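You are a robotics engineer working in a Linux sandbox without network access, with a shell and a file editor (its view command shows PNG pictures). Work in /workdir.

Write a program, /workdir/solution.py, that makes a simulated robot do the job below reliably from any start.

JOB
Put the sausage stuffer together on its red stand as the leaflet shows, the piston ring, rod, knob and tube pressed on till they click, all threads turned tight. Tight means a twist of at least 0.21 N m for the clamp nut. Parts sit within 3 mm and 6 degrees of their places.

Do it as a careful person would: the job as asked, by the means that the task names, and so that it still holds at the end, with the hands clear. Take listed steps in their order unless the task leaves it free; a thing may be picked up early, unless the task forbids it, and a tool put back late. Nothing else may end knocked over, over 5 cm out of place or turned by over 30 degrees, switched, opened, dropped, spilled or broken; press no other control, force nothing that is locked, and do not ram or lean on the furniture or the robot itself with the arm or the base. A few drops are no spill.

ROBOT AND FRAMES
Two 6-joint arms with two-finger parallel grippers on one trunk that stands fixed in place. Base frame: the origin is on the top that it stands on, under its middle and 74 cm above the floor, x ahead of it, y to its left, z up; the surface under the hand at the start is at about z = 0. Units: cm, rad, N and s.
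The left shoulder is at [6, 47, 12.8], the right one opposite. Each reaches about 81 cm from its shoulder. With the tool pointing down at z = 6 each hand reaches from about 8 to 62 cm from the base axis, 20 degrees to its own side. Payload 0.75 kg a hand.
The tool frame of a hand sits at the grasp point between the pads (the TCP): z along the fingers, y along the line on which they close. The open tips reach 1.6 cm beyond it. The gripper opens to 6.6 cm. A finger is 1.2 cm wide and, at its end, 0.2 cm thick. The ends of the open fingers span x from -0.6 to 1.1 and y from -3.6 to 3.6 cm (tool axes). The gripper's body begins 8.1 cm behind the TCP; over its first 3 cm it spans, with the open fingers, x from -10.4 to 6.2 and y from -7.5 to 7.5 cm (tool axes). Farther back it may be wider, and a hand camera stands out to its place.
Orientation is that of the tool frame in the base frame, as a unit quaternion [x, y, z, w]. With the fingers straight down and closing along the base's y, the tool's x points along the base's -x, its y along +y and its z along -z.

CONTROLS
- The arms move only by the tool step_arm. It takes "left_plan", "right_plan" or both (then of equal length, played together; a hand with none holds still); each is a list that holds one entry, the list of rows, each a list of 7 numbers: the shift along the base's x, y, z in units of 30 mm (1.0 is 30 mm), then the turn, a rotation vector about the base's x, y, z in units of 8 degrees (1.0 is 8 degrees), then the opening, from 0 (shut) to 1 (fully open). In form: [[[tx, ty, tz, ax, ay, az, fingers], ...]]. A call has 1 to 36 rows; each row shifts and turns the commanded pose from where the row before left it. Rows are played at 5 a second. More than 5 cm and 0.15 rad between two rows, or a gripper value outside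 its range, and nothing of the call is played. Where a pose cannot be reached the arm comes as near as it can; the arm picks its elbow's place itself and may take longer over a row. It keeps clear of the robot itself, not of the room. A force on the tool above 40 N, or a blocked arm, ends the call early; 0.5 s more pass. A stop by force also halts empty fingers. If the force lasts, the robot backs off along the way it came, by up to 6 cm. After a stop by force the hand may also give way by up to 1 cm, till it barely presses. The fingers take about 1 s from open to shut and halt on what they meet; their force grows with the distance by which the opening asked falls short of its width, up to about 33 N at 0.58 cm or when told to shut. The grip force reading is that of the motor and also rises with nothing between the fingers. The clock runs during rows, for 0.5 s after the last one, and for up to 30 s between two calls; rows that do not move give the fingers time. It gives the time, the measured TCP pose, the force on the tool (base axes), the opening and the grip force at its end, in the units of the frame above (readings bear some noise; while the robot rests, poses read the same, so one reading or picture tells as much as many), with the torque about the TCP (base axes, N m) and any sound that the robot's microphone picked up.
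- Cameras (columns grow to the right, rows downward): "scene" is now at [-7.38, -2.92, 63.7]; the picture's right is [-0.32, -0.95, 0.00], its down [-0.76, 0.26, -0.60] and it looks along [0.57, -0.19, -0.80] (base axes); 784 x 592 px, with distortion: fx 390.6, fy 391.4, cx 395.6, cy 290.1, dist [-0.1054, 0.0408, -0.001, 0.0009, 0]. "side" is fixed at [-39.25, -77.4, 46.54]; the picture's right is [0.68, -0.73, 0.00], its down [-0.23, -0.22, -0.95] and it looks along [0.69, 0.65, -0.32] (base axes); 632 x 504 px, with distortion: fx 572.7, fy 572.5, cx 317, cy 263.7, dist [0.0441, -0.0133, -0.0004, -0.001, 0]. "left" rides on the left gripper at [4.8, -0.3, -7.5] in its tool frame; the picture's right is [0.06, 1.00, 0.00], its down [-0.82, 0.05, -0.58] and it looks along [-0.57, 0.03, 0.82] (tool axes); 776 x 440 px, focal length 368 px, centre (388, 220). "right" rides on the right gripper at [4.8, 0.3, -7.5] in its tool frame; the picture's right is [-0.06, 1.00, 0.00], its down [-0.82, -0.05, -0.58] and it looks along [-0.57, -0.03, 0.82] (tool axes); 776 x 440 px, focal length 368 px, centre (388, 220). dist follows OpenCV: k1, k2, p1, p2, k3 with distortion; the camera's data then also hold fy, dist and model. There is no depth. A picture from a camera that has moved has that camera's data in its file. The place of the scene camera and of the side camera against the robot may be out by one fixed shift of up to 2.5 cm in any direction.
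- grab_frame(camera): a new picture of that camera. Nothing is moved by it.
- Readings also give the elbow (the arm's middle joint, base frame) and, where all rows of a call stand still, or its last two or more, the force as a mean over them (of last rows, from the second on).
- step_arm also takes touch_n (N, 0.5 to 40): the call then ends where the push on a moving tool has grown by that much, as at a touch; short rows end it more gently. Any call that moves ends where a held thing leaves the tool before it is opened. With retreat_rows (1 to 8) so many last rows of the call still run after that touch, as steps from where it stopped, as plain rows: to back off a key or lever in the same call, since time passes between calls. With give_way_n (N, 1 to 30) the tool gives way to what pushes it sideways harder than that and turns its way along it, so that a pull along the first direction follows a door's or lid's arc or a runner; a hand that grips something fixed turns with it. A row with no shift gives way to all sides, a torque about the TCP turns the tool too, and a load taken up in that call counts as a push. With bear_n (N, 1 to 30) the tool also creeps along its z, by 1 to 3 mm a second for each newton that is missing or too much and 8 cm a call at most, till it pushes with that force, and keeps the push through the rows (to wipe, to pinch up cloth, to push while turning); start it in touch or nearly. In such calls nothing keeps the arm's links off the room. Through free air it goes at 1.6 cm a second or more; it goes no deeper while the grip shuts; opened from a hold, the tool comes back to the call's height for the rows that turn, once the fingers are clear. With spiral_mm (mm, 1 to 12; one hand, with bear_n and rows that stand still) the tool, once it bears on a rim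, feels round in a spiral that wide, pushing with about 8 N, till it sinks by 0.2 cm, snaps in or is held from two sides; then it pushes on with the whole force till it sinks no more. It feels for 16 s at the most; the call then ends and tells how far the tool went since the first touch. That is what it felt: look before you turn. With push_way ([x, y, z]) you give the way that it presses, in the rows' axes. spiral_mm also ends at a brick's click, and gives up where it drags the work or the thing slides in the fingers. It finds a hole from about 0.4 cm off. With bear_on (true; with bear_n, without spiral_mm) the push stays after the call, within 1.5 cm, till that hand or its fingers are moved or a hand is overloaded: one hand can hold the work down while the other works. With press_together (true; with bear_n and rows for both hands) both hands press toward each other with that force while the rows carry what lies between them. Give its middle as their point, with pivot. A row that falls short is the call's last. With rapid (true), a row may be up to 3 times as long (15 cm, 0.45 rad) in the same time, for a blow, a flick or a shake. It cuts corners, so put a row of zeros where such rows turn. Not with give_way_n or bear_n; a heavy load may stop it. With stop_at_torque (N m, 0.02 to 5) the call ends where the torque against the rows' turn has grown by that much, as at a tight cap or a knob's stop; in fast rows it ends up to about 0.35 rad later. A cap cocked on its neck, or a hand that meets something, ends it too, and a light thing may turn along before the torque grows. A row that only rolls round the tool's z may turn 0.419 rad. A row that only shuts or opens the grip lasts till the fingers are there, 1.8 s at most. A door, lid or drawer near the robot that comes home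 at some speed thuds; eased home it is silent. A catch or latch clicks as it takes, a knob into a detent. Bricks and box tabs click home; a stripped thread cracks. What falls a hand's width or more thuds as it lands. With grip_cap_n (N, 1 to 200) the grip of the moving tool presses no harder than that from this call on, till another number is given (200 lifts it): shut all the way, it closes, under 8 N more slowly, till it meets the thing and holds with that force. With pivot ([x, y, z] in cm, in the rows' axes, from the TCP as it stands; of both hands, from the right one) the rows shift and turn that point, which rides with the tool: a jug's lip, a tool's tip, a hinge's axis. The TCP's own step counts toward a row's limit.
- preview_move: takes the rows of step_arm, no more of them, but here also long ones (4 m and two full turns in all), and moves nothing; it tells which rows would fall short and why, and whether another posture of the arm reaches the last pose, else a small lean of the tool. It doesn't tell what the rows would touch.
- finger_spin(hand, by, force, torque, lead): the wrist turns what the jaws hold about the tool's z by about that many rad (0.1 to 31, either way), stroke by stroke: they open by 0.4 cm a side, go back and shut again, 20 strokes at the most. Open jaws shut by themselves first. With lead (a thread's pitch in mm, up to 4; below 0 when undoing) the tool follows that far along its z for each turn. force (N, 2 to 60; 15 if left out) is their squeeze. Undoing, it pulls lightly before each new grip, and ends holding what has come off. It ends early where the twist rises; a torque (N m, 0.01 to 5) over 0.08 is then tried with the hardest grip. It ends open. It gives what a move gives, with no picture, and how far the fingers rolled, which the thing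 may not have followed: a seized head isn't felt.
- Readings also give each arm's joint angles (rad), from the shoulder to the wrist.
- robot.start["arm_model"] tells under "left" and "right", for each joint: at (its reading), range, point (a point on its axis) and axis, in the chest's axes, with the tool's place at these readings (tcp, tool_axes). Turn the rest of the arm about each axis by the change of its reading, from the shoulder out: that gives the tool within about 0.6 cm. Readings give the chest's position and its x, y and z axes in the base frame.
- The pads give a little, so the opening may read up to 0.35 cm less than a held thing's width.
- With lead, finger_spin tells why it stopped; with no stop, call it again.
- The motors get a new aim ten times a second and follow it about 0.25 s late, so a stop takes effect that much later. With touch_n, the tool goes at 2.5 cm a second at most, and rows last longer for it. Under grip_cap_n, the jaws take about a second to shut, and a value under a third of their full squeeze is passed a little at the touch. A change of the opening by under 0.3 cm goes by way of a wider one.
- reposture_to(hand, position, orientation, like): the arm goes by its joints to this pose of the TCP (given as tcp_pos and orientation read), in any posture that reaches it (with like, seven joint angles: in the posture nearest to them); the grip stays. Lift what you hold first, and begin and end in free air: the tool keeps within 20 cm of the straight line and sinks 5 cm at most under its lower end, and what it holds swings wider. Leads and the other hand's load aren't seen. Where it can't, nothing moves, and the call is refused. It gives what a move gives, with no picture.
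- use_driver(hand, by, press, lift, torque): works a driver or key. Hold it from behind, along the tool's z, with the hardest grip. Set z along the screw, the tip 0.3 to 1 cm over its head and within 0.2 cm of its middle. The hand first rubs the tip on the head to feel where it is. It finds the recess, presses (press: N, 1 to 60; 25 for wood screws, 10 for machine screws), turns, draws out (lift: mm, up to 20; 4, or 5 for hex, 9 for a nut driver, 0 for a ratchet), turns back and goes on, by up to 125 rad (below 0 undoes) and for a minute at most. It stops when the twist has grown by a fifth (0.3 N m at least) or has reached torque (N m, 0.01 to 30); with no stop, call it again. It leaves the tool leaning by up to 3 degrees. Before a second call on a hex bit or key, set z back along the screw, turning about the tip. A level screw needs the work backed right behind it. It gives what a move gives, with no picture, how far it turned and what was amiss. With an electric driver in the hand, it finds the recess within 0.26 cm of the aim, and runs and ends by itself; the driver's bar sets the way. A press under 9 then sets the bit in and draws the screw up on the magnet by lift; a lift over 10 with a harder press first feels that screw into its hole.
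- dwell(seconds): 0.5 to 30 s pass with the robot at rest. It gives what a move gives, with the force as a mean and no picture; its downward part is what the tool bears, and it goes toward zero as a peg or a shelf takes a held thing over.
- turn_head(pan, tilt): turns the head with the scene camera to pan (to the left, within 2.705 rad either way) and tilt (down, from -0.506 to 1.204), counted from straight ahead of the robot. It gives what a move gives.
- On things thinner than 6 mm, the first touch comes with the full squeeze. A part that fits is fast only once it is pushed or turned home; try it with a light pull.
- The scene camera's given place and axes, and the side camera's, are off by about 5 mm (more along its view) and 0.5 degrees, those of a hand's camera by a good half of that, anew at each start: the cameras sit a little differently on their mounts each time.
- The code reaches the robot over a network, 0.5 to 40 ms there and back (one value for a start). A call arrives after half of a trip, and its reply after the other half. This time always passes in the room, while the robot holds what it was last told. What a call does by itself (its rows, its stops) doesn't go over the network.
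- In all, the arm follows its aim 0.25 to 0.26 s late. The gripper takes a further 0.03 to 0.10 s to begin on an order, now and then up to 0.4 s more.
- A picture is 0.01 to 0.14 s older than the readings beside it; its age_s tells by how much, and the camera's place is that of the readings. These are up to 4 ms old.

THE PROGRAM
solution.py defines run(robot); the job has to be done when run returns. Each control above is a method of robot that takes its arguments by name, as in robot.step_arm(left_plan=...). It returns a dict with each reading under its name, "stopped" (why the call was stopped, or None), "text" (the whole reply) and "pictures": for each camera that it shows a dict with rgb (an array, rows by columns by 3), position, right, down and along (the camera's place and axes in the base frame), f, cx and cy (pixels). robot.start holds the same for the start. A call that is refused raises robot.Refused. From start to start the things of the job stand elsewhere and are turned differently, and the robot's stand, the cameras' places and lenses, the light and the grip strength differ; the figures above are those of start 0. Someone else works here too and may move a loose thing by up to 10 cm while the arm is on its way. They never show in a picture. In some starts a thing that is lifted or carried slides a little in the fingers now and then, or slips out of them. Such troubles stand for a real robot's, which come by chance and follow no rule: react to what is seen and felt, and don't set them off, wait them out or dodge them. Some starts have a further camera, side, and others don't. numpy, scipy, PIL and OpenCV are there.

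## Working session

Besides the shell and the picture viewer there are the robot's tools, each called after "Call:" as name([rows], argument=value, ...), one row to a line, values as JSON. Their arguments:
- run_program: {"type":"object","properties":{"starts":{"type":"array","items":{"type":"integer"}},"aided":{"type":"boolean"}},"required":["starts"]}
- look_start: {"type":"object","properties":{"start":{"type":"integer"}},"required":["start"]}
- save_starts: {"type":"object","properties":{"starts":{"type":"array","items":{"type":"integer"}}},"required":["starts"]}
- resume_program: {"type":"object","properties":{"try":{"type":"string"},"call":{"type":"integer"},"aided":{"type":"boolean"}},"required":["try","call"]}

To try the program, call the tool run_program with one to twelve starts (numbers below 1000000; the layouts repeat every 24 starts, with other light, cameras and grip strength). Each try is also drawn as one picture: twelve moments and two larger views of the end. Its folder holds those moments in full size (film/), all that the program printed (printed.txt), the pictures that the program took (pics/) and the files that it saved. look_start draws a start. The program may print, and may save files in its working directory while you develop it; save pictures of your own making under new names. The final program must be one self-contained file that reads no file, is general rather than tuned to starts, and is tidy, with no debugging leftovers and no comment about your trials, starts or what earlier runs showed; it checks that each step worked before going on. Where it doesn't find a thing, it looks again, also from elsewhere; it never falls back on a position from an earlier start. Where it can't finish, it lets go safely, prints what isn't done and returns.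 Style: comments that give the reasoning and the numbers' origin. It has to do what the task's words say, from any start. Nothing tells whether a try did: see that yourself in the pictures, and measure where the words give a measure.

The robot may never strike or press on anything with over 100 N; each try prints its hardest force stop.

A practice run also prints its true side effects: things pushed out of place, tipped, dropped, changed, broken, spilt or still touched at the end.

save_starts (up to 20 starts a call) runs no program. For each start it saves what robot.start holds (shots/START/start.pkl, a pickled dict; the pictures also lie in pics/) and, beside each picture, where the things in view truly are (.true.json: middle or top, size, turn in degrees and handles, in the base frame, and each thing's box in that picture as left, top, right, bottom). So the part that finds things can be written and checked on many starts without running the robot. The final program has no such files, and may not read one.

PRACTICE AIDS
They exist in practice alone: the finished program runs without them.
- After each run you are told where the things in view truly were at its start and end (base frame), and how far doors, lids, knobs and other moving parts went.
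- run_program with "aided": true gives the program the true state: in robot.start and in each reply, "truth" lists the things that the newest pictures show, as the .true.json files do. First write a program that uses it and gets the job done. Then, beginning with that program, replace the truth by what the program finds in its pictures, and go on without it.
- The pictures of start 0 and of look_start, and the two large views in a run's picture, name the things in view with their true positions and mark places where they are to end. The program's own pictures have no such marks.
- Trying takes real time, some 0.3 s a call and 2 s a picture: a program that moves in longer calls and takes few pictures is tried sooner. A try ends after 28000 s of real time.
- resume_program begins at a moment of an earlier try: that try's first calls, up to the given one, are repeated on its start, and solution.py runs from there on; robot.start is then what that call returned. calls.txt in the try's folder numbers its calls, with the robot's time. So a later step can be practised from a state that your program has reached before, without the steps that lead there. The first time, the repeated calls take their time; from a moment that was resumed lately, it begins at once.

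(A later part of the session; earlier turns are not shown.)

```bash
            self.carry_to(shifted(z=4) @ T)
            arm.move(T @ inv(self.steered), 0.6, free=False)
            arm.grip(self.opening)
            self.held = None
            self.note(name, T)
            arm.withdraw(self.rise(name, arm.pose) * UP)

    # ------------------------------------------------------------ steering a held part

    @property
    def steered(self):
        """The held part's pose in the tool frame. A ring that has tipped between the pads is taken
        as level: it rights itself as it lands, while a leaning hand would meet the tie rods."""
        name, held = self.held
        if name not in ("seal", "ring"):
            return held
        middle = pose((held @ middle_of(name))[:3, 3])
        return middle @ turned(y=-lean_of(held)) @ inv(middle) @ held

    def measure_held(self, picture):
        """Measure how the part lies in the fingers. It stays put in the pictures while what is
        behind it changes, so all of them are fitted together. Only if that clearly fails is it
        taken to have slid, or else to have tipped about the line between the pads."""
        (name, held), tool = self.held, self.arm.pose
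        solids, others = SOLIDS[kind_of(name)], self.bodies([name])
        # A short part's tilt hardly shows; it is known better from how it stood on the table.
        tilt = 1 if name in ("rod", "barrel", "yoke", "tube") else 0.15

        def doubt(shift, turn):
            A = carry(put(tool, TIP * UP), (tool @ held)[:3, 3])
            return A @ spread(shift, turn, tool) @ A.T

        for view in self.views:
            view.camera = picture.camera
        self.views.append(picture)
        T = fit(self.views, solids, tool @ self.gripped, doubt([0.12, 0.05, 0.15], [tilt, tilt, 1]),
                others, (10, 6, 4, 3, 2, 2), tool @ held)[0]
        share = picture.evidence(solids, T, others, 2)[2]
        for tip in tilt, 8:
            loose, better = seek(picture, solids, tool @ held, doubt([0.35, 0.06, 0.45], [tilt, tip, 1.5]), others)
            if better > share + 0.14:
                T, share, self.gripped, self.views = loose, better, inv(tool) @ loose, [picture]
        self.held = name, inv(tool) @ T
        _, least, most = LEANS[kind_of(name)]
        if not least - 10 < lean_of(self.held[1]) < most + 10:
            raise BadGrip(f"the {name} needs another grip")

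    def sight_stand(self, picture):
        """The shift from where the model has the stand to where this picture shows it."""
        doubt = self.arm.calibration.play(self.arm.q, self.stand[:3, 3], 0.001)
        T = fit([picture], SOLIDS["stand"], self.stand, doubt, self.bodies(["stand"]), (6, 4, 3, 2, 2))[0]
        return T @ inv(self.stand)

    def room_at(self, goal, hover):
        """The hand's gap when the part is at its goal, and the joints there; no gap if the arm
        doesn't reach from `hover` cm before it. The fingertips are meant to be close."""
        arm, points = self.arm, hand_points(self.opening)
        q = arm.model.solve(goal @ inv(self.steered))
        if q is None or arm.model.solve(goal @ shifted(z=hover) @ inv(self.steered), q) is None:
            return -np.inf, None
        between_fingers = [] if self.held[0] == "tube" else ["rod", "barrel"]
        return self.room.arm_gap(arm.model, q, points[points[:, 2] < -2], ["clutter", *between_fingers]), q

    def carry_to(self, T):
        name, held = self.held
        self.arm.travel(self.arm.model.solve(T @ inv(self.steered)), [put(held, part_points(kind_of(name)))])

    def bring(self, target, hover, release=None):
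        """Carry the held part to `hover` cm before its target, turned about its axis so that the
        hand has most room there. Returns the target so turned."""
        name, best = self.held[0], (np.inf, None)
        self.measure_held(self.arm.look())
        self.opening = release or self.opening
        for turn in (0, 180) if name == "yoke" else range(0, 360, 3):
            place = target @ turned(z=turn)
            gap, q = self.room_at(place, hover + 1)
            if gap > 0.3:
                cost = max(0, 1.5 - gap) ** 2 + 0.1 * abs(q[5]) + 2 * (place @ inv(self.steered))[2, 2]
                best = min(best, (cost, place), key=lambda option: option[0])
        if best[1] is None:
            raise BadGrip(f"there is no room to put the {name} in")
        self.carry_to(best[1] @ shifted(z=hover))
        self.arm.heard = ""
        return best[1]

    def observe(self, place):
        """Measure the held part and the stand from here. Returns the goal to steer the part to."""
        picture = self.arm.look()
        self.measure_held(picture)
        if self.room_at(place, 0)[0] < 0.05:
            raise Stuck(f"the {self.held[0]} has shifted in the fingers")
        return self.sight_stand(picture) @ place

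    def height(self, goal):
        return (inv(goal) @ self.arm.pose @ self.steered)[2, 3]

    def lower(self, goal, height, pace=0.4):
        """Aim the part at this height before its goal. Returns the height that it comes to."""
        self.arm.move(goal @ shifted(z=height) @ inv(self.steered), pace, free=False)
        return self.height(goal)

    def line_up(self, goal, height):
        held = self.steered
        self.arm.settle(goal @ shifted(z=height) @ inv(held), -goal[:3, 2], 0.055, held[:3, 3])

    def rub(self, goal, height):
        """Bear on a rim and circle. Friction holds the part back, so its circle is a small one."""
        k = np.arange(17)
        circle = 0.3 * np.sin(k * np.pi / 16) * np.array([np.cos(0.9 * k), np.sin(0.9 * k)])
        path = [self.arm.model.solve(goal @ shifted(x, y, height) @ inv(self.steered), self.arm.q) for x, y in circle.T]
        self.arm.follow([q for q in path if q is not None], 1.5, free=False)
        return self.height(goal)

    def enter(self, place, gate, rub=False):
        """Get the part past a rim that it meets `gate` cm before its place. If it lands on the
        rim, lift it, measure again and try ever farther to the sides. Returns the goal."""
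        for k in range(14):
            aside = 0.035 * np.sqrt(max(k - 1, 0)) * np.array([np.cos(2.4 * k), np.sin(2.4 * k)])
            goal = self.observe(place) @ shifted(*aside)
            self.line_up(goal, gate + 0.4)
            height = self.lower(goal, gate - 0.85)
            if rub and height > gate - 0.52:
                height = self.rub(goal, gate - 0.85)
            if height < gate - 0.52 or "snap" in self.arm.heard:
                return goal
            self.lower(goal, gate + 1)
        raise Stuck(f"the {self.held[0]} doesn't go in")

    def seat(self, goal):
        """Set the part down on its seat, with a push of about 5 N, and of 10 if it stays short."""
        if self.lower(goal, -0.3) > 0.2 and self.lower(goal, -0.7) > 0.3:
            raise Stuck(f"the {self.held[0]} doesn't go home")

    def press(self, goal):
        """Push the part home till it clicks, with 30 N at the most. The arm gives 10 to 20 N
        for each cm of overtravel."""
        arm = self.arm
        for depth in np.arange(0.2, 2.1, 0.3):
            if "snap" in arm.heard or arm.force @ goal[:3, 2] > 30:
                break
            self.lower(goal, -depth)
        if "snap" not in arm.heard:
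            self.lower(goal, 2.5)
            raise Stuck(f"the {self.held[0]} doesn't click")

    def let_go(self, T, back=4, way=UP):
        """Leave the part at T, draw back and check it. Returns the picture."""
        arm, name = self.arm, self.held[0]
        arm.grip(self.opening)
        self.held = None
        self.note(name, T)
        arm.withdraw(back * way)
        picture = arm.look()
        if not (self.check(name, picture) or any(
                self.check(name, other) for turn in (0, 70) for other in self.overhead(T[:3, 3], turn))):
            self.note(name, None)
            raise Stuck(f"the {name} isn't in its place")
        return picture

    def check(self, name, picture):
        """Whether the picture shows a fitted part in its place. Its record is set right."""
        fix = self.sight_stand(picture)
        T, share = seek(picture, SOLIDS[kind_of(name)], fix @ self.parts[name],
                        spread([0.15, 0.15, 0.05], 0.3), self.bodies([name]))
        if share > SEEN:
            self.note(name, inv(fix) @ T)
        return share > SEEN

    # ------------------------------------------------------------ the leaflet's steps
    # Heights are those of a part's underside when it is home. A gate is the height above
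    # that at which it meets a rim, and follows from the outlines.

    def at(self, z, y=0.0):
        return self.stand @ shifted(0, y, z)

    def over(self, name, z):
        return pose([*self.parts[name][:2, 3], z], self.stand[:3, :3])

    def fit_seal(self):
        """The cup has no room for fingers beside the seal, so it is let in from the rim."""
        place = self.bring(self.at(4.6), 4.5)
        goal = self.observe(place)
        self.line_up(goal, 2.2)
        self.lower(goal, 1.75)
        self.let_go(place)

    def fit_piston(self):
        place = self.bring(self.at(5.1), 4, 3.4)
        goal = self.observe(place)
        self.line_up(goal, 0.6)
        self.seat(goal)
        self.let_go(place)

    def fit_ring(self):
        place = self.bring(self.over("piston", 6.0), 4, 5.6)
        self.press(self.enter(place, 0.76))
        self.check("piston", self.let_go(place))

    def fit_rod(self):
        """The rod then serves as a handle to set the piston back in the cup's middle."""
        place = self.bring(self.over("piston", 6.9), 4.5, 3)
        goal = self.enter(place, 1.55)
        self.lower(goal, 0)
        self.press(goal)
        middle = pose(self.at(6.9)[:3, 3], place[:3, :3])
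        if norm(twist_to(middle, place)[:2]) > 0.12:
            goal, place = goal @ inv(place) @ middle, middle
            self.line_up(goal, 0.4)
            self.seat(goal)
            self.note("piston", self.at(5.1))
        self.check("piston", self.let_go(place))
        self.note("ring", self.over("piston", 6.0))

    def fit_barrel(self):
        place = self.bring(self.over("piston", 5.1), 18.5)
        goal = self.observe(place)
        self.lower(goal, 12, 1.5)
        self.arm.move(goal @ shifted(z=3.5) @ inv(self.steered))
        self.seat(self.enter(place, 1.6))
        self.let_go(place, 9)

    def fit_yoke(self):
        """It passes the push rod, the tie rods' ends, and the shoulders below their threads."""
        place = self.bring(self.at(17.6) @ turned(z=90), 6.2, 5)
        goal = self.observe(place)
        self.line_up(goal, 4.7)
        self.lower(goal, 3.8)
        self.enter(place, 3.16)
        self.seat(self.enter(place, 1.2, rub=True))
        self.check("rod", self.let_go(place, 6))

    def fit_bush(self):
        """It goes over the rod first, and then takes the rod along to the yoke's hole."""
        place = self.bring(self.over("rod", 17.66), 6.2, 4)
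        self.lower(self.enter(place, 4.2), 1.9)
        place = pose(self.over("yoke", 17.66)[:3, 3], place[:3, :3])
        self.seat(self.enter(place, 1.14, rub=True))
        self.check("rod", self.let_go(place, 5))

    def fit_nut(self):
        """It slips over the tie rod's end and comes to rest where the thread begins."""
        place = self.bring(self.at(NUT_SEAT, TIE_ROD_Y * (-1 if self.held[0] == "nut 1" else 1)), 4.5, 3.8)
        self.lower(self.enter(place, 1.96), 0.75)
        self.let_go(place @ shifted(z=0.75))

    def fit_knob(self):
        place = self.bring(self.over("rod", 20.73), 4, 5.4)
        self.press(self.enter(place, 1.17))
        self.let_go(place)

    def fit_tube(self):
        place = self.bring(self.stand @ SPOUT @ shifted(z=5.35), 3.2)
        self.press(self.enter(place, 1.2))
        self.let_go(place, 5, -self.arm.pose[:3, 2])

    def mount(self, name):
        if self.held and self.wants_regrip:
            self.lay_down()
        if not self.held:
            self.pick(name)
        getattr(self, "fit_" + kind_of(name))()

    # ------------------------------------------------------------ the nuts' threads

    def upright(self, nut, wrist):
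        """Joints for the upright hand round a nut at this point, with the last joint at `wrist`."""
        q = self.arm.model.solve(shifted(*nut) @ shifted(z=0.6 + TIP) @ downward(0))
        if q is None:
            raise Stuck("a nut is out of reach")
        return np.r_[q[:5], wrist]

    def sight_nut(self, name):
        """Look at a nut from above. Returns the point to steer to, and its height above its seat."""
        arm = self.arm
        arm.grip(3.8)
        arm.travel(self.upright(self.parts[name][:3, 3] + 3 * UP, arm.q[5]))
        picture = arm.look()
        fix = self.sight_stand(picture)
        T, share = seek(picture, SOLIDS["nut"], fix @ self.parts[name], spread([0.05, 0.05, 0.3], 0.2), self.bodies([name]))
        if share < SEEN:
            raise Stuck(f"{name} isn't on its tie rod")
        self.note(name, inv(fix) @ T)
        return T[:3, 3], self.parts[name][2, 3] - NUT_SEAT

    def stroke(self, nut, angle, step, torque):
        """Wind the open hand back, grip the nut and turn it. False if the twist ended the stroke."""
        arm = self.arm
        arm.grip(3.8)
        arm.settle(arm.model.true(self.upright(nut + 0.15 * UP, arm.q[5])), -UP, 0.15)
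        arm.grip(3.8)
        arm.roll(2.8 - angle - arm.aim[5], 0.4)  # the wrist ends at 3.1 rad
        arm.grip(0)
        if not 2.5 < arm.width < 3.1:
            raise Stuck("the fingers missed a nut")
        arm.move(shifted(z=-0.15) @ arm.pose, free=False)
        return arm.roll(angle, step, stop_at_torque=torque)

    def run_down(self, name):
        """Spin a nut down till it is just above the yoke, so that the yoke stays level."""
        nut, height = self.sight_nut(name)
        advance = NUT_PITCH * 5.6 / (2 * np.pi)
        for k in range(round((min(height, 0.8) - 0.15) / advance)):
            if not self.stroke(nut - k * advance * UP, 5.6, 0.4, 0.15):
                break
        if self.sight_nut(name)[1] > 0.4:
            raise Stuck(f"{name} hasn't gone down its thread")

    def tighten(self, name):
        """Turn a nut till the twist rises, and on in small steps till it is enough."""
        arm, nut, twist = self.arm, self.sight_nut(name)[0], 0
        for _ in range(8):
            if twist < TWIST and not self.stroke(nut, 4, 0.12, 0.3):
                for _ in range(8):
                    if twist < TWIST:
                        arm.roll(0.035, 0.04)
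                        twist = max(twist, arm.twist)
        if self.sight_nut(name)[1] > 0.3 or twist < TWIST - 0.08:
            raise Stuck(f"{name} doesn't come tight")

    # ------------------------------------------------------------ mishaps

    def leave(self):
        """Put down what is held, and take the open hand back to where it began."""
        if self.held:
            self.lay_down()
        self.arm.travel(self.home, opening=self.arm.OPEN)
        self.held = None

    def attempt(self, step, *args):
        """Try a step till it works. A part that keeps failing gets a fresh grip."""
        for k in range(8):
            try:
                getattr(self, step)(*args)
                return True
            except Stuck as trouble:
                print(f"{' '.join((step, *args))}: {trouble}")
                self.wants_regrip = isinstance(trouble, BadGrip) or k % 3 == 2
                if isinstance(trouble, Dropped):
                    if self.held:
                        self.last_seen[self.held[0]] = (self.arm.pose @ self.held[1])[:2, 3]
                    self.held, self.arm.opening = None, self.opening
        return False


E
cat > src/h_run.py <<'E'
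# One nut alone only rocks the yoke on the barrel, so the first to be tightened is taken twice.
STEPS = [("calibrate",), ("survey",),
         *[("mount", name) for name in ("seal", "piston", "ring", "rod", "barrel", "yoke", "bush")],
         *[(step, name) for name in ("nut 1", "nut 2") for step in ("mount", "run_down")],
         *[("tighten", name) for name in ("nut 2", "nut 1", "nut 2")],
         ("mount", "knob"), ("mount", "tube")]


def run(robot):
    job = Job(robot)
    left = list(itertools.dropwhile(lambda step: job.attempt(*step), STEPS))
    if not job.attempt("leave"):
        left.append(("leave",))
    print("Not done: " + ", ".join(map(" ".join, left)) if left else "The stuffer is together.")
E
python - <<'E'
p='/workdir/dev/wrap.py';s=open(p).read()
a=s.index('_fit = fit');b=s.index('def _trace')
s=s[:a]+'''_fit, _seek = fit, seek
def _logged(pictures, solids, guess, doubt, others, out, who):
    name = next((n for n, s in SOLIDS.items() if s is solids), "other"); job = _ST["job"]; p = pictures[-1]
    rel = twist_to(inv(job.stand) @ out[0], EYE); d = twist_to(out[0], guess)
    ax = job.stand[:3, :3].T @ out[0][:3, 2]
    print(f"    fit {who} {name} share {out[1]:.2f} moved mm{d[:3]*10} deg{np.degrees(d[3:])} at{rel[:3]} axis{np.degrees(ax[:2])}")
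    _FITS.append(dict(n=_IDS.get(id(p.rgb)), who=who, name=name, guess=guess, doubt=doubt, T=out[0], share=out[1], camera=p.camera, mount=job.arm.calibration.mount, width=job.arm.width,
                      others=[(next((n for n, s in SOLIDS.items() if s is so), None), T) for so, T in others], table=p.table, q=job.arm.q, stand=job.stand))
def fit(pictures, solids, guess, doubt, others=(), *a, **k):
    out = _fit(pictures, solids, guess, doubt, others, *a, **k)
    import sys
    who = sys._getframe(1).f_code.co_name
    if who in ("measure_held", "sight_stand"): _logged(pictures, solids, guess, doubt, others, out, "firm" if who[0] == "m" else who)
    return out
def seek(picture, solids, guess, doubt, others):
    out = _seek(picture, solids, guess, doubt, others)
    import sys
    who = sys._getframe(1).f_code.co_name
    _logged([picture], solids, guess, doubt, others, out, {"measure_held": "loose", "pick": "confirm"}.get(who, who))
    return out
_search = search
def search(pictures, kind, *a):
    out = _search(pictures, kind, *a)
    print(f"    search {kind} in {len(pictures)}:", " ".join(f"{m:.2f}{T[:3, 3].round(1)}z{T[2, 2]:.1f}" for m, T in out[:3]))
    return out
_mh = Job.measure_held
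def _mh2(self, picture):
    g = self.gripped
    try: return _mh(self, picture)
    finally:
        if self.gripped is not g: d = twist_to(self.gripped, g); print(f"    SLID {self.held[0]} mm{d[:3]*10} deg{np.degrees(d[3:])}")
Job.measure_held = _mh2
'''+s[b:]
s=s.replace('''    r = _lower(self, goal, *a); H = self.arm.pose @ self.held[1]''','''    r = _lower(self, goal, *a); H = self.arm.pose @ self.steered''')
s=s.replace('"survey pick bring let_go hunt press wrench tighten check enter lay_down measure_held"','"survey pick bring let_go hunt press tighten enter lay_down rub sight_nut"')
a=s.index('def _saving');b=s.index('_init = Job')
s=s[:a]+'''_attempt = Job.attempt
def _attempt2(self, *a):
    _ST["step"] = _ST.get("step", 0) + 1
    if _ST["step"] <= _ST.get("skip", 0): return True
    if _ST["step"] > globals().get("_LAST", 99): raise SystemError("stopped on purpose")
    r = _attempt(self, *a)
    print(f"= step {_ST['step']} {a} done at call {_ST['n']} cpu{_tm.process_time():.0f}")
    if r and _ST["step"] > 1:
        with open(f"state{_ST['step']}.pkl", "wb") as h: _P(h).dump((_ST["n"], _ST["step"], dict(self.__dict__, views=[])))
    return r
Job.attempt = _attempt2
'''+s[b:]
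s=s.replace('''        if not hasattr(self, "home"): self.home = np.array([0.625, -0.225, 1.4, 0, 1.97, 0.62])\n''','')
s=s.replace('''        print("\\n".join([l[:300] for l in T if l and not l.startswith((" ", ">", "<", "{", "stand ", "="))][-6:]))''','''        print("\\n".join([l[:200] for l in T if l and not l.startswith((" ", ">", "<", "{", "stand ", "="))][-8:]))''')
open(p,'w').write(s)
E
./build.sh; cat > dev/t9.py <<'E'
exec(open('/workdir/dev/state.py').read())
import time
class Fake(Exception): pass
def probe(j,qg,load=(),opening=None):
    a=j.arm;out=[]
    a.follow=lambda path,pace,free=True:out.append((len(path),round(pace,2)));a.settle=lambda *x:out.append('settle')
    t=time.time()
    try: a.travel(qg,load,opening)
    except Stuck as e: out.append(e)
    print(out,round(time.time()-t,2))
j=state('021_start102',8);a=j.arm
T,held,(z,w,o)=j.plan_grasp('nut 1');tool=T@inv(held)
probe(j,a.model.solve(shifted(z=j.rise('nut 1',tool))@tool),(),o)
j=state('021_start106',2);a=j.arm
T,held,(z,w,o)=j.plan_grasp('piston');tool=T@inv(held);print(lean_of(held));q=a.model.solve(shifted(z=2.5)@tool)
probe(j,a.model.solve(shifted(z=j.rise('piston',tool))@tool),(),o)
a.q=q;a.width=2.1;j.note('piston',None);j.held=('piston',held);j.opening=3.4;j.measure_held=lambda p:0;a.look=lambda:0
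j.carry_to=lambda T:probe(j,a.model.solve(T@inv(held)),[put(held,part_points('piston'))])
t=time.time();P=j.bring(j.at(5.1),4,3.4);print(j.room_at(P,0),time.time()-t)
E
python dev/t9.py
```

```text
built
[(7, 3.45)] 0.31
-35.00000000000001
[(8, 3.45), 'settle', (2, 1.0)] 0.29
[(6, 2.55)] 0.37
(np.float64(1.176304539484713), array([0.63, 0.68, 1.14, 0.37, 1.82, 0.67])) 0.7239644527435303
```

```bash
cd /workdir; ls; wc -l src/*.py; cat build.sh; ./build.sh
```

```text
build.sh
dev
mont.py
pics
runs
shots
solution.py
src
start0
v
  196 src/a_geo.py
   53 src/b_parts.py
  152 src/c_see.py
  174 src/c_see2.py
   71 src/d_kin.py
   83 src/d_kin2.py
   93 src/e_room.py
  251 src/f_arm.py
  628 src/g_job.py
   14 src/h_run.py
 1715 total
#!/bin/bash
# ./build.sh [final | runs/NNN_startS/stateK.pkl]
cd /workdir
if [ "$1" = final ]; then cat src/*.py > solution.py; else cat src/*.py dev/wrap.py > solution.py; fi
if [ -f "$1" ]; then echo "_RESUME = '$(base64 -w0 $1)'" >> solution.py; fi
python -c "import runpy;runpy.run_path('solution.py')" && echo built
built
```

```bash
cd /workdir; cat src/a_geo.py src/b_parts.py src/c_see.py
```

```text
"""Put the sausage stuffer together with the right arm, in the leaflet's order.

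The arm's readings are degrees off and its joints stick, while the fits are half a
millimetre wide. So the program first calibrates the arm on pictures of the fixed stand,
and then, for each part: finds it, picks it up, measures how it lies in the fingers,
steers the part (not the hand) to its place, and checks that it sits there.

Units are cm, rad, N and s. A pose is a 4 x 4 matrix; a twist is a shift and a rotation
vector, both along the base axes, about the origin of the pose that it is applied to.
"""
import heapq
import itertools

import cv2
import numpy as np

# ---------------------------------------------------------------- poses

EYE = np.eye(4)
UP = np.array([0.0, 0.0, 1.0])
inv = np.linalg.inv
norm = np.linalg.norm


def rot(vector):
    return cv2.Rodrigues(np.array(vector, float))[0]


def rotvec(R):
    """Rotation vector of R; written out because OpenCV's rounds tiny turns to zero."""
    v = np.array([R[2, 1] - R[1, 2], R[0, 2] - R[2, 0], R[1, 0] - R[0, 1]]) / 2
    sine, cosine = norm(v), (np.trace(R) - 1) / 2
    if cosine < -0.9:
        return cv2.Rodrigues(np.array(R))[0].ravel()
    return v * np.arctan2(sine, cosine) / max(sine, 1e-12)


def pose(p=(0, 0, 0), R=EYE[:3, :3]):
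    T = np.eye(4)
    T[:3, :3], T[:3, 3] = R, p
    return T


def turned(x=0.0, y=0.0, z=0.0):
    """A pure rotation, by a rotation vector in degrees."""
    return pose(R=rot(np.radians([x, y, z])))


def shifted(x=0.0, y=0.0, z=0.0):
    return pose((x, y, z))


def put(T, points):
    return np.asarray(points) @ T[:3, :3].T + T[:3, 3]


def nudge(T, twist):
    return pose(T[:3, 3] + twist[:3], rot(twist[3:]) @ T[:3, :3])


def twist_to(goal, T):
    return np.r_[goal[:3, 3] - T[:3, 3], rotvec(goal[:3, :3] @ T[:3, :3].T)]


def carry(origin, point):
    """Matrix that restates a twist about `origin` as a twist about `point`."""
    A = np.eye(6)
    A[:3, 3:] = np.cross(EYE[:3, :3], point - origin).T
    return A


def in_axes(T):
    """Matrix that restates a twist along T's own axes along the base axes."""
    return np.kron(np.eye(2), T[:3, :3])


def unit(v):
    return v / np.maximum(norm(v, axis=-1, keepdims=True), 1e-12)


def grid(*axes):
    return np.stack(np.meshgrid(*axes, indexing="ij"), -1).reshape(-1, len(axes))


def span(reach, step):
    """Values from -reach to reach, zero among them."""
    n = int(round(reach / step))
    return np.arange(-n, n + 1) * step


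# ---------------------------------------------------------------- solids

EDGE_STEP = 0.25  # between samples on an edge: 9 px at the fingers, 3 px from high above


class Lathe:
    """A solid of revolution about z, from its (radius, z) outline.

    `blind` lists the outline's corners that show no usable edge in a picture.
    """

    def __init__(self, outline, T=EYE, blind=()):
        self.outline, self.T, self.blind = np.array(outline, float), T, blind

    def edges(self, eye):
        """Points and directions of the circles, and of the silhouette seen from `eye`."""
        eye = put(inv(self.T), eye)
        points, ways = [], []
        for i, (r, z) in enumerate(self.outline):
            if r > 0 and i not in self.blind:
                a = np.linspace(0, 2 * np.pi, int(2 * np.pi * r / EDGE_STEP) + 8, endpoint=False)
                points.append(np.c_[r * np.cos(a), r * np.sin(a), z + 0 * a])
                ways.append(np.c_[-np.sin(a), np.cos(a), 0 * a])
        for (r0, z0), (r1, z1) in zip(self.outline, self.outline[1:]):
            if z1 - z0 < 0.05:
                continue
            slope = (r1 - r0) / (z1 - z0)
            cosine = (r0 + slope * (eye[2] - z0)) / np.hypot(*eye[:2])
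            n = int((z1 - z0) / EDGE_STEP) + 1
            t = (np.arange(n) + 0.5) / n
            for side in (-1, 1) if abs(cosine) < 1 else ():
                a = np.arctan2(eye[1], eye[0]) + side * np.arccos(cosine)
                r = r0 + (r1 - r0) * t
                points.append(np.c_[r * np.cos(a), r * np.sin(a), z0 + (z1 - z0) * t])
                ways.append(np.tile([slope * np.cos(a), slope * np.sin(a), 1], (n, 1)))
        return put(self.T, np.vstack(points)), np.vstack(ways) @ self.T[:3, :3].T

    def hit(self, eye, rays):
        """Distance along each ray to the surface, infinite where it misses."""
        o, d = put(inv(self.T), eye), rays @ self.T[:3, :3]
        best = np.full(len(d), np.inf)
        with np.errstate(all="ignore"):
            for (r0, z0), (r1, z1) in zip(self.outline, self.outline[1:]):
                if z0 == z1:
                    t = (z0 - o[2]) / d[:, 2]
                    r = np.hypot(o[0] + t * d[:, 0], o[1] + t * d[:, 1])
                    best = np.where((t > 0) & (t < best) & ((r - r0) * (r - r1) <= 0), t, best)
                    continue
                slope = (r1 - r0) / (z1 - z0)
                u, v = r0 + slope * (o[2] - z0), slope * d[:, 2]
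                a = d[:, 0] ** 2 + d[:, 1] ** 2 - v * v
                b = d[:, :2] @ o[:2] - u * v
                root = np.sqrt(b * b - a * (o[:2] @ o[:2] - u * u))
                for t in (-b - root) / a, (-b + root) / a:
                    z = o[2] + t * d[:, 2]
                    best = np.where((t > 0) & (t < best) & ((z - z0) * (z - z1) <= 0), t, best)
        return best


class Slab:
    """A flat box with rounded corners, from z = 0 up."""

    def __init__(self, half_x, half_y, corner, height):
        a = (np.arange(4)[:, None] + np.linspace(0, 1, 4)).ravel() * np.pi / 2
        signs = np.repeat([[1, 1], [-1, 1], [-1, -1], [1, -1]], 4, axis=0)
        self.rim = signs * [half_x - corner, half_y - corner] + corner * np.c_[np.cos(a), np.sin(a)]
        self.sides = np.roll(self.rim, -1, axis=0) - self.rim
        self.height = height
        out = unit(self.sides[:, ::-1] * [1, -1])
        self.normals = np.vstack([np.c_[out, np.zeros(len(out))], UP, -UP])
        self.offsets = np.r_[(out * self.rim).sum(1), height, 0]

    def edges(self, eye):
        points, ways = [], []
        for (start, side), z in itertools.product(zip(self.rim, self.sides), (0, self.height)):
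            n = int(norm(side) / EDGE_STEP) + 1
            points.append(np.c_[start + side * (np.arange(n)[:, None] + 0.5) / n, np.full(n, z)])
            ways.append(np.tile(np.r_[side, 0], (n, 1)))
        return np.vstack(points), np.vstack(ways)

    def hit(self, eye, rays):
        slant = rays @ self.normals.T
        with np.errstate(all="ignore"):
            t = (self.offsets - self.normals @ eye) / slant
        enter = np.where(slant < 0, t, -np.inf).max(1)
        leave = np.where(slant > 0, t, np.inf).min(1)
        return np.where((enter < leave) & (enter > 0), enter, np.inf)


class Wires:
    """Bare straight edges that hide nothing."""

    def __init__(self, ends, count):
        ends = np.array(ends, float)
        ways = ends[:, 1] - ends[:, 0]
        t = np.linspace(0.1, 0.9, count)[:, None]
        self.points = (ends[:, None, 0] + t * ways[:, None]).reshape(-1, 3)
        self.ways = np.repeat(ways, count, axis=0)

    def edges(self, eye):
        return self.points, self.ways

    def hit(self, eye, rays):
        return np.full(len(rays), np.inf)


# ---------------------------------------------------------------- the kit

# All sizes were measured by fitting these outlines to close-up pictures from many sides.
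# A part's origin is the middle of its underside, z its axis. The stand's origin is on the
# table under the cup, with the spout towards -x and the tie rods along y.
TIE_ROD_Y, TIE_ROD_TOP = 5.41, 20.76
SPOUT = shifted(z=3.0) @ turned(y=-90)

SOLIDS = {
    "stand": [
        Slab(4.97, 7.48, 0.2, 0.6),
        Lathe([(3.606, 0.6), (3.606, 6.38), (3.247, 6.38), (3.247, 4.6), (1.144, 4.6), (0, 4.6)],
              blind=[0]),
        Lathe([(1.54, 3), (1.54, 5.26), (1.064, 5.26), (1.064, 6.555), (0.65, 6.555), (0.65, 3.5)],
              SPOUT, blind=[0, 5]),
        *[Lathe([(0.39, 0.6), (0.39, TIE_ROD_TOP), (0, TIE_ROD_TOP)], shifted(y=y), blind=[0])
          for y in (-TIE_ROD_Y, TIE_ROD_Y)],
        *[Lathe([(0.476, 0.6), (0.476, 0.975), (0, 0.975)], shifted(x, y))
          for x in (-3.72, 3.72) for y in (-6.22, 6.22)]],
    "seal": [Lathe([(2.09, 0), (2.99, 0), (2.99, 0.5), (2.09, 0.5), (2.09, 0)], blind=[4])],
    "piston": [Lathe([(0, 0), (2.61, 0), (2.61, 0.85), (2.0, 0.85), (2.0, 1.66), (1.11, 1.66),
                      (1.11, 3.4), (0.6, 3.4), (0.6, 1.5)], blind=[8])],
    "ring": [Lathe([(2.054, 0), (2.583, 0), (2.583, 0.7), (2.054, 0.7), (2.054, 0)], blind=[4])],
    "rod": [Lathe([(0, 0), (0.45, 0), (0.6, 0.15), (0.6, 14.85), (0.45, 15), (0, 15)], blind=[3])],
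    "barrel": [Lathe([(2.7, 0), (3.0, 0), (3.0, 12.5), (2.7, 12.5), (2.7, 0)], blind=[0, 4])],
    "yoke": [
        Slab(7.06, 1.95, 1.19, 1.2),
        *[Lathe([(r, 1.2), (0, 1.2)], shifted(x))
          for x, r in ((0, 1.0), (TIE_ROD_Y, 0.44), (-TIE_ROD_Y, 0.44))]],
    "bush": [Lathe([(0, 0), (0.9, 0), (0.9, 1.14), (1.5, 1.14), (1.5, 2), (0.64, 2), (0.64, 0)],
                   blind=[6])],
    "nut": [Lathe([(0, 0), (0.835, 0), (0.835, 0.56), (1.44, 0.56), (1.44, 1.6), (0.39, 1.6),
                   (0.39, 0)], blind=[6])],
    "knob": [Lathe([(0, 0), (1.37, 0), (1.37, 1.58), (2.175, 1.58), (2.175, 2.65), (1.0, 3.3),
                    (0, 3.35)], blind=[5])],
    "tube": [Lathe([(0, 0), (1.58, 0), (1.58, 1.6), (1.4, 1.6), (0.9, 2.8), (0.78, 10), (0, 10)],
                   blind=[3, 4])],
}
SYMMETRIC = "seal", "ring", "rod", "barrel", "yoke"  # the same either way up


def finger_corners(opening, side):
    """Corners of a finger's outline in the tool frame, fitted to pictures at four openings:
    the tip's two corners, and a point up the inner and up the outer edge."""
    corners = np.array([(0.85, 0.02, 1.6), (-0.165, 0, 1.57), (-2.156, 0.552, -4), (1.587, 1.572, -2)])
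    return (corners + [0, opening / 2, 0]) * [1, side, 1]


def finger_edges(opening):
    fingers = [finger_corners(opening, side) for side in (-1, 1)]
    return [Wires([c[[i, j]] for c in fingers for i, j in ((0, 1), (1, 2), (0, 3))], 16)]


# ---------------------------------------------------------------- pictures

class Picture:
    """One picture, the pose of its camera, and the maps that the searches read."""

    def __init__(self, data, camera=None, mount=None, opening=None):
        self.rgb = data["rgb"]
        given = np.array([data["right"], data["down"], data["along"]]).T
        self.camera = pose(data["position"], given) if camera is None else camera
        self.focal = np.array([data["f"], data.get("fy", data["f"])])
        self.centre = np.array([data["cx"], data["cy"]]) - 0.5
        self.dist = data.get("dist")
        # The square root evens out the grain between dark and bright places.
        self.fine = cv2.GaussianBlur(16 * np.sqrt(self.rgb.astype(np.float32) + 4), (0, 0), 0.7)
        logs = np.log(cv2.GaussianBlur(self.rgb.astype(np.float32), (0, 0), 1.0) + 6)
        self.hue = logs @ np.float32([[0, 1, 0], [1, -1, -1], [0, 0, 1]])  # see COLOURS
        self.table = np.zeros(3)
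        self.open = np.zeros(self.rgb.shape[:2], np.uint8)
        self.open[4:-4, 4:-4] = 1
        if mount is not None:
            self.mask_fingers(mount, opening)

    def mask_fingers(self, mount, opening):
        """Close the wedge behind each finger's outline, and the finger's base below it."""
        fingers = np.zeros_like(self.open)
        for side in (-1, 1):
            tip, heel, inner, outer = finger_corners(opening, side)
            base = np.array([3.0, side * (opening / 2 + 1.0), -5.2])
            wedge = [tip, heel, inner, base, outer + 0.8 * (outer - tip)]
            wedge, base = [self.pixels(put(inv(mount), p)) for p in (wedge, [base, base + [0, side, 0]])]
            far = [wedge[k] + 900 * unit(wedge[k] - wedge[k0]) for k, k0 in ((2, 1), (4, 0))]
            for corners in [wedge[0], wedge[1], *far], [base[0], base[0] + 30 * (base[1] - base[0]), far[0]]:
                cv2.fillConvexPoly(fingers, cv2.convexHull(np.int32(np.round(corners))), 1)
        self.open[cv2.dilate(fingers, np.ones((9, 9), np.uint8)) > 0] = 0

    def pixels(self, seen):
        """Pixels of points given in the camera's own frame; far outside for those behind it."""
        xy = np.clip(seen[..., :2] / np.maximum(seen[..., 2:], 0.1), -50, 50)
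        if self.dist is not None:
            k1, k2, p1, p2, k3 = self.dist
            x, y = xy[..., 0], xy[..., 1]
            rr = np.minimum(x * x + y * y, 2.5)
            skew = np.stack([2 * p1 * x * y + p2 * (rr + 2 * x * x),
                             2 * p2 * x * y + p1 * (rr + 2 * y * y)], -1)
            xy = xy * (1 + rr * (k1 + rr * (k2 + rr * k3)))[..., None] + skew
        return np.where(seen[..., 2:] > 0.1, xy * self.focal + self.centre, -1e3)

    def project(self, points):
        return self.pixels(put(inv(self.camera), points))

    def read(self, image, pixels):
        ij = np.rint(pixels).astype(int)
        return image[ij[..., 1].clip(0, len(image) - 1), ij[..., 0].clip(0, image.shape[1] - 1)]

    def shows(self, points, bodies):
        """Which points are in view: not behind a finger or one of the (solids, pose) bodies."""
        eye = self.camera[:3, 3]
        seen = self.read(self.open, self.project(points)) > 0
        rays, reach = unit(points - eye), norm(points - eye, axis=1)
        for solids, T in bodies:
            for solid in solids:
                i = np.flatnonzero(seen)
                seen[i] = solid.hit(put(inv(T), eye), rays[i] @ T[:3, :3]) > reach[i] - 0.06
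        return seen

    def outline(self, solids, T, others=()):
        """The body's visible edge samples: points, and their normals in the picture."""
        eye = put(inv(T), self.camera[:3, 3])
        points, ways = (np.vstack(v) for v in zip(*(s.edges(eye) for s in solids)))
        points, ways = put(T, points), unit(ways) @ T[:3, :3].T
        seen = self.shows(points, [(solids, T), *others])
        points, ways = points[seen], ways[seen]
        along = unit(self.project(points + 0.01 * ways) - self.project(points))
        return points, along[:, ::-1] * [-1, 1]

    def nearest_edges(self, pixels, normals, reach):
        """Along each normal: sub-pixel offset and strength of the best edge within reach."""
        steps = np.arange(-reach - 1, reach + 1.01, 0.5)
        profile = 0
        for aside in (-1, 0, 1):
            line = (pixels + aside * normals[:, ::-1] * [-1, 1])[:, None] + steps[:, None] * normals[:, None]
            profile += cv2.remap(self.fine, line.astype(np.float32), None, cv2.INTER_LINEAR,
                                 borderMode=cv2.BORDER_REPLICATE) / 3
        strength, steps = contrast(profile[:, 2:] - profile[:, :-2]), steps[2:-2]
        before, here, after = strength[:, :-2], strength[:, 1:-1], strength[:, 2:]
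        merit = here * (here >= before) * (here > after) * np.exp(-(steps / reach) ** 2)
        best = np.arange(len(pixels)), merit.argmax(1)
        bend = np.minimum(before[best] - 2 * here[best] + after[best], -1e-6)
        offset = steps[best[1]] + np.clip(0.25 * (before[best] - after[best]) / bend, -0.5, 0.5)
        return offset, here[best] * (merit[best] > 0)

    def support(self, solids, T, others, twists):
        """For each of these twists of the body, how well its outline lies on blurred edges."""
        points, normals = self.outline(solids, T, others)
        pixels = self.project(points + twists[:, None, :3] + np.cross(twists[:, None, 3:], points - T[:3, 3]))
        blurred = cv2.GaussianBlur(self.fine, (0, 0), 1.5)
        change = sum(self.read(slope, pixels) * normals[:, [k]]
                     for k, slope in enumerate(np.gradient(blurred, axis=(1, 0))))
        return (np.minimum(contrast(change), 2.5) * self.read(self.open, pixels)).sum(1)

    def evidence(self, solids, T, others, reach):
        """What the edges say about a twist of the body: information matrix, pull, and the
        share of its visible outline that lies on an edge of the picture."""
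        points, normals = self.outline(solids, T, others)
        if len(points) < 8:
            return np.zeros((6, 6)), np.zeros(6), 0.0
        pixels = self.project(points)
        offset, strength = self.nearest_edges(pixels, normals, reach)
        slide = np.stack([((self.project(points + 0.01 * e) - pixels) * normals).sum(1) / 0.01
                          for e in EYE[:3, :3]], 1)
        J = np.c_[slide, np.cross(points - T[:3, 3], slide)]
        # A clear edge is good to 0.7 px; faint ones (grain is about 2) and far ones count less.
        weight = np.clip((strength - 2) / 8, 0, 1) / (1 + (offset / (0.3 * reach)) ** 2) / 0.7 ** 2
        share = np.mean((strength > 3.5) & (np.abs(offset) < 1.2))
        return J.T @ (J * weight[:, None]), J.T @ (weight * offset), share


def contrast(change):
    """Size of a change of colour; hue counts double, as shadows and gloss leave it alone."""
    grey = change.mean(-1)
    return np.sqrt(grey ** 2 + 4 * ((change - grey[..., None]) ** 2).sum(-1))


def spread(shift, turn_degrees, axes=EYE):
    """Covariance of a twist from its standard deviations along the given axes."""
    sigma = np.r_[np.broadcast_to(shift, 3), np.radians(np.broadcast_to(turn_degrees, 3))]
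    return in_axes(axes) @ np.diag(sigma ** 2) @ in_axes(axes).T


def fit(pictures, solids, guess, doubt, others=(), reaches=(8, 6, 4, 3, 2.5, 2), start=None):
    """Pull a body onto the edges in the pictures, held to `guess` by the covariance `doubt`.

    Returns its pose, the best share of outline that any picture confirms, and the covariance.
    """
    T, prior = guess if start is None else start, inv(doubt)
    for reach in reaches:
        information, pull, shares = zip(*(p.evidence(solids, T, others, reach) for p in pictures))
        covariance = inv(sum(information) + prior)
        T = nudge(T, covariance @ (sum(pull) + prior @ twist_to(guess, T)))
    return T, max(shares), covariance


def seek(picture, solids, guess, doubt, others):
    """Fit a body that may lie too far from the guess for the nearest edges to be its own:
    start from the best of many poses within the doubt. Returns its pose and share."""
    twists = np.random.default_rng(0).normal(size=(1500, 6)) @ np.linalg.cholesky(doubt).T
    best = twists[np.argsort(-picture.support(solids, guess, others, twists))[:4]]
    starts = [guess] + [nudge(guess, twist) for twist in best]
    fits = [fit([picture], solids, guess, doubt, others, (6, 5, 4, 3, 2, 2), start) for start in starts]
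    return max(fits, key=lambda f: f[1])[:2]
```

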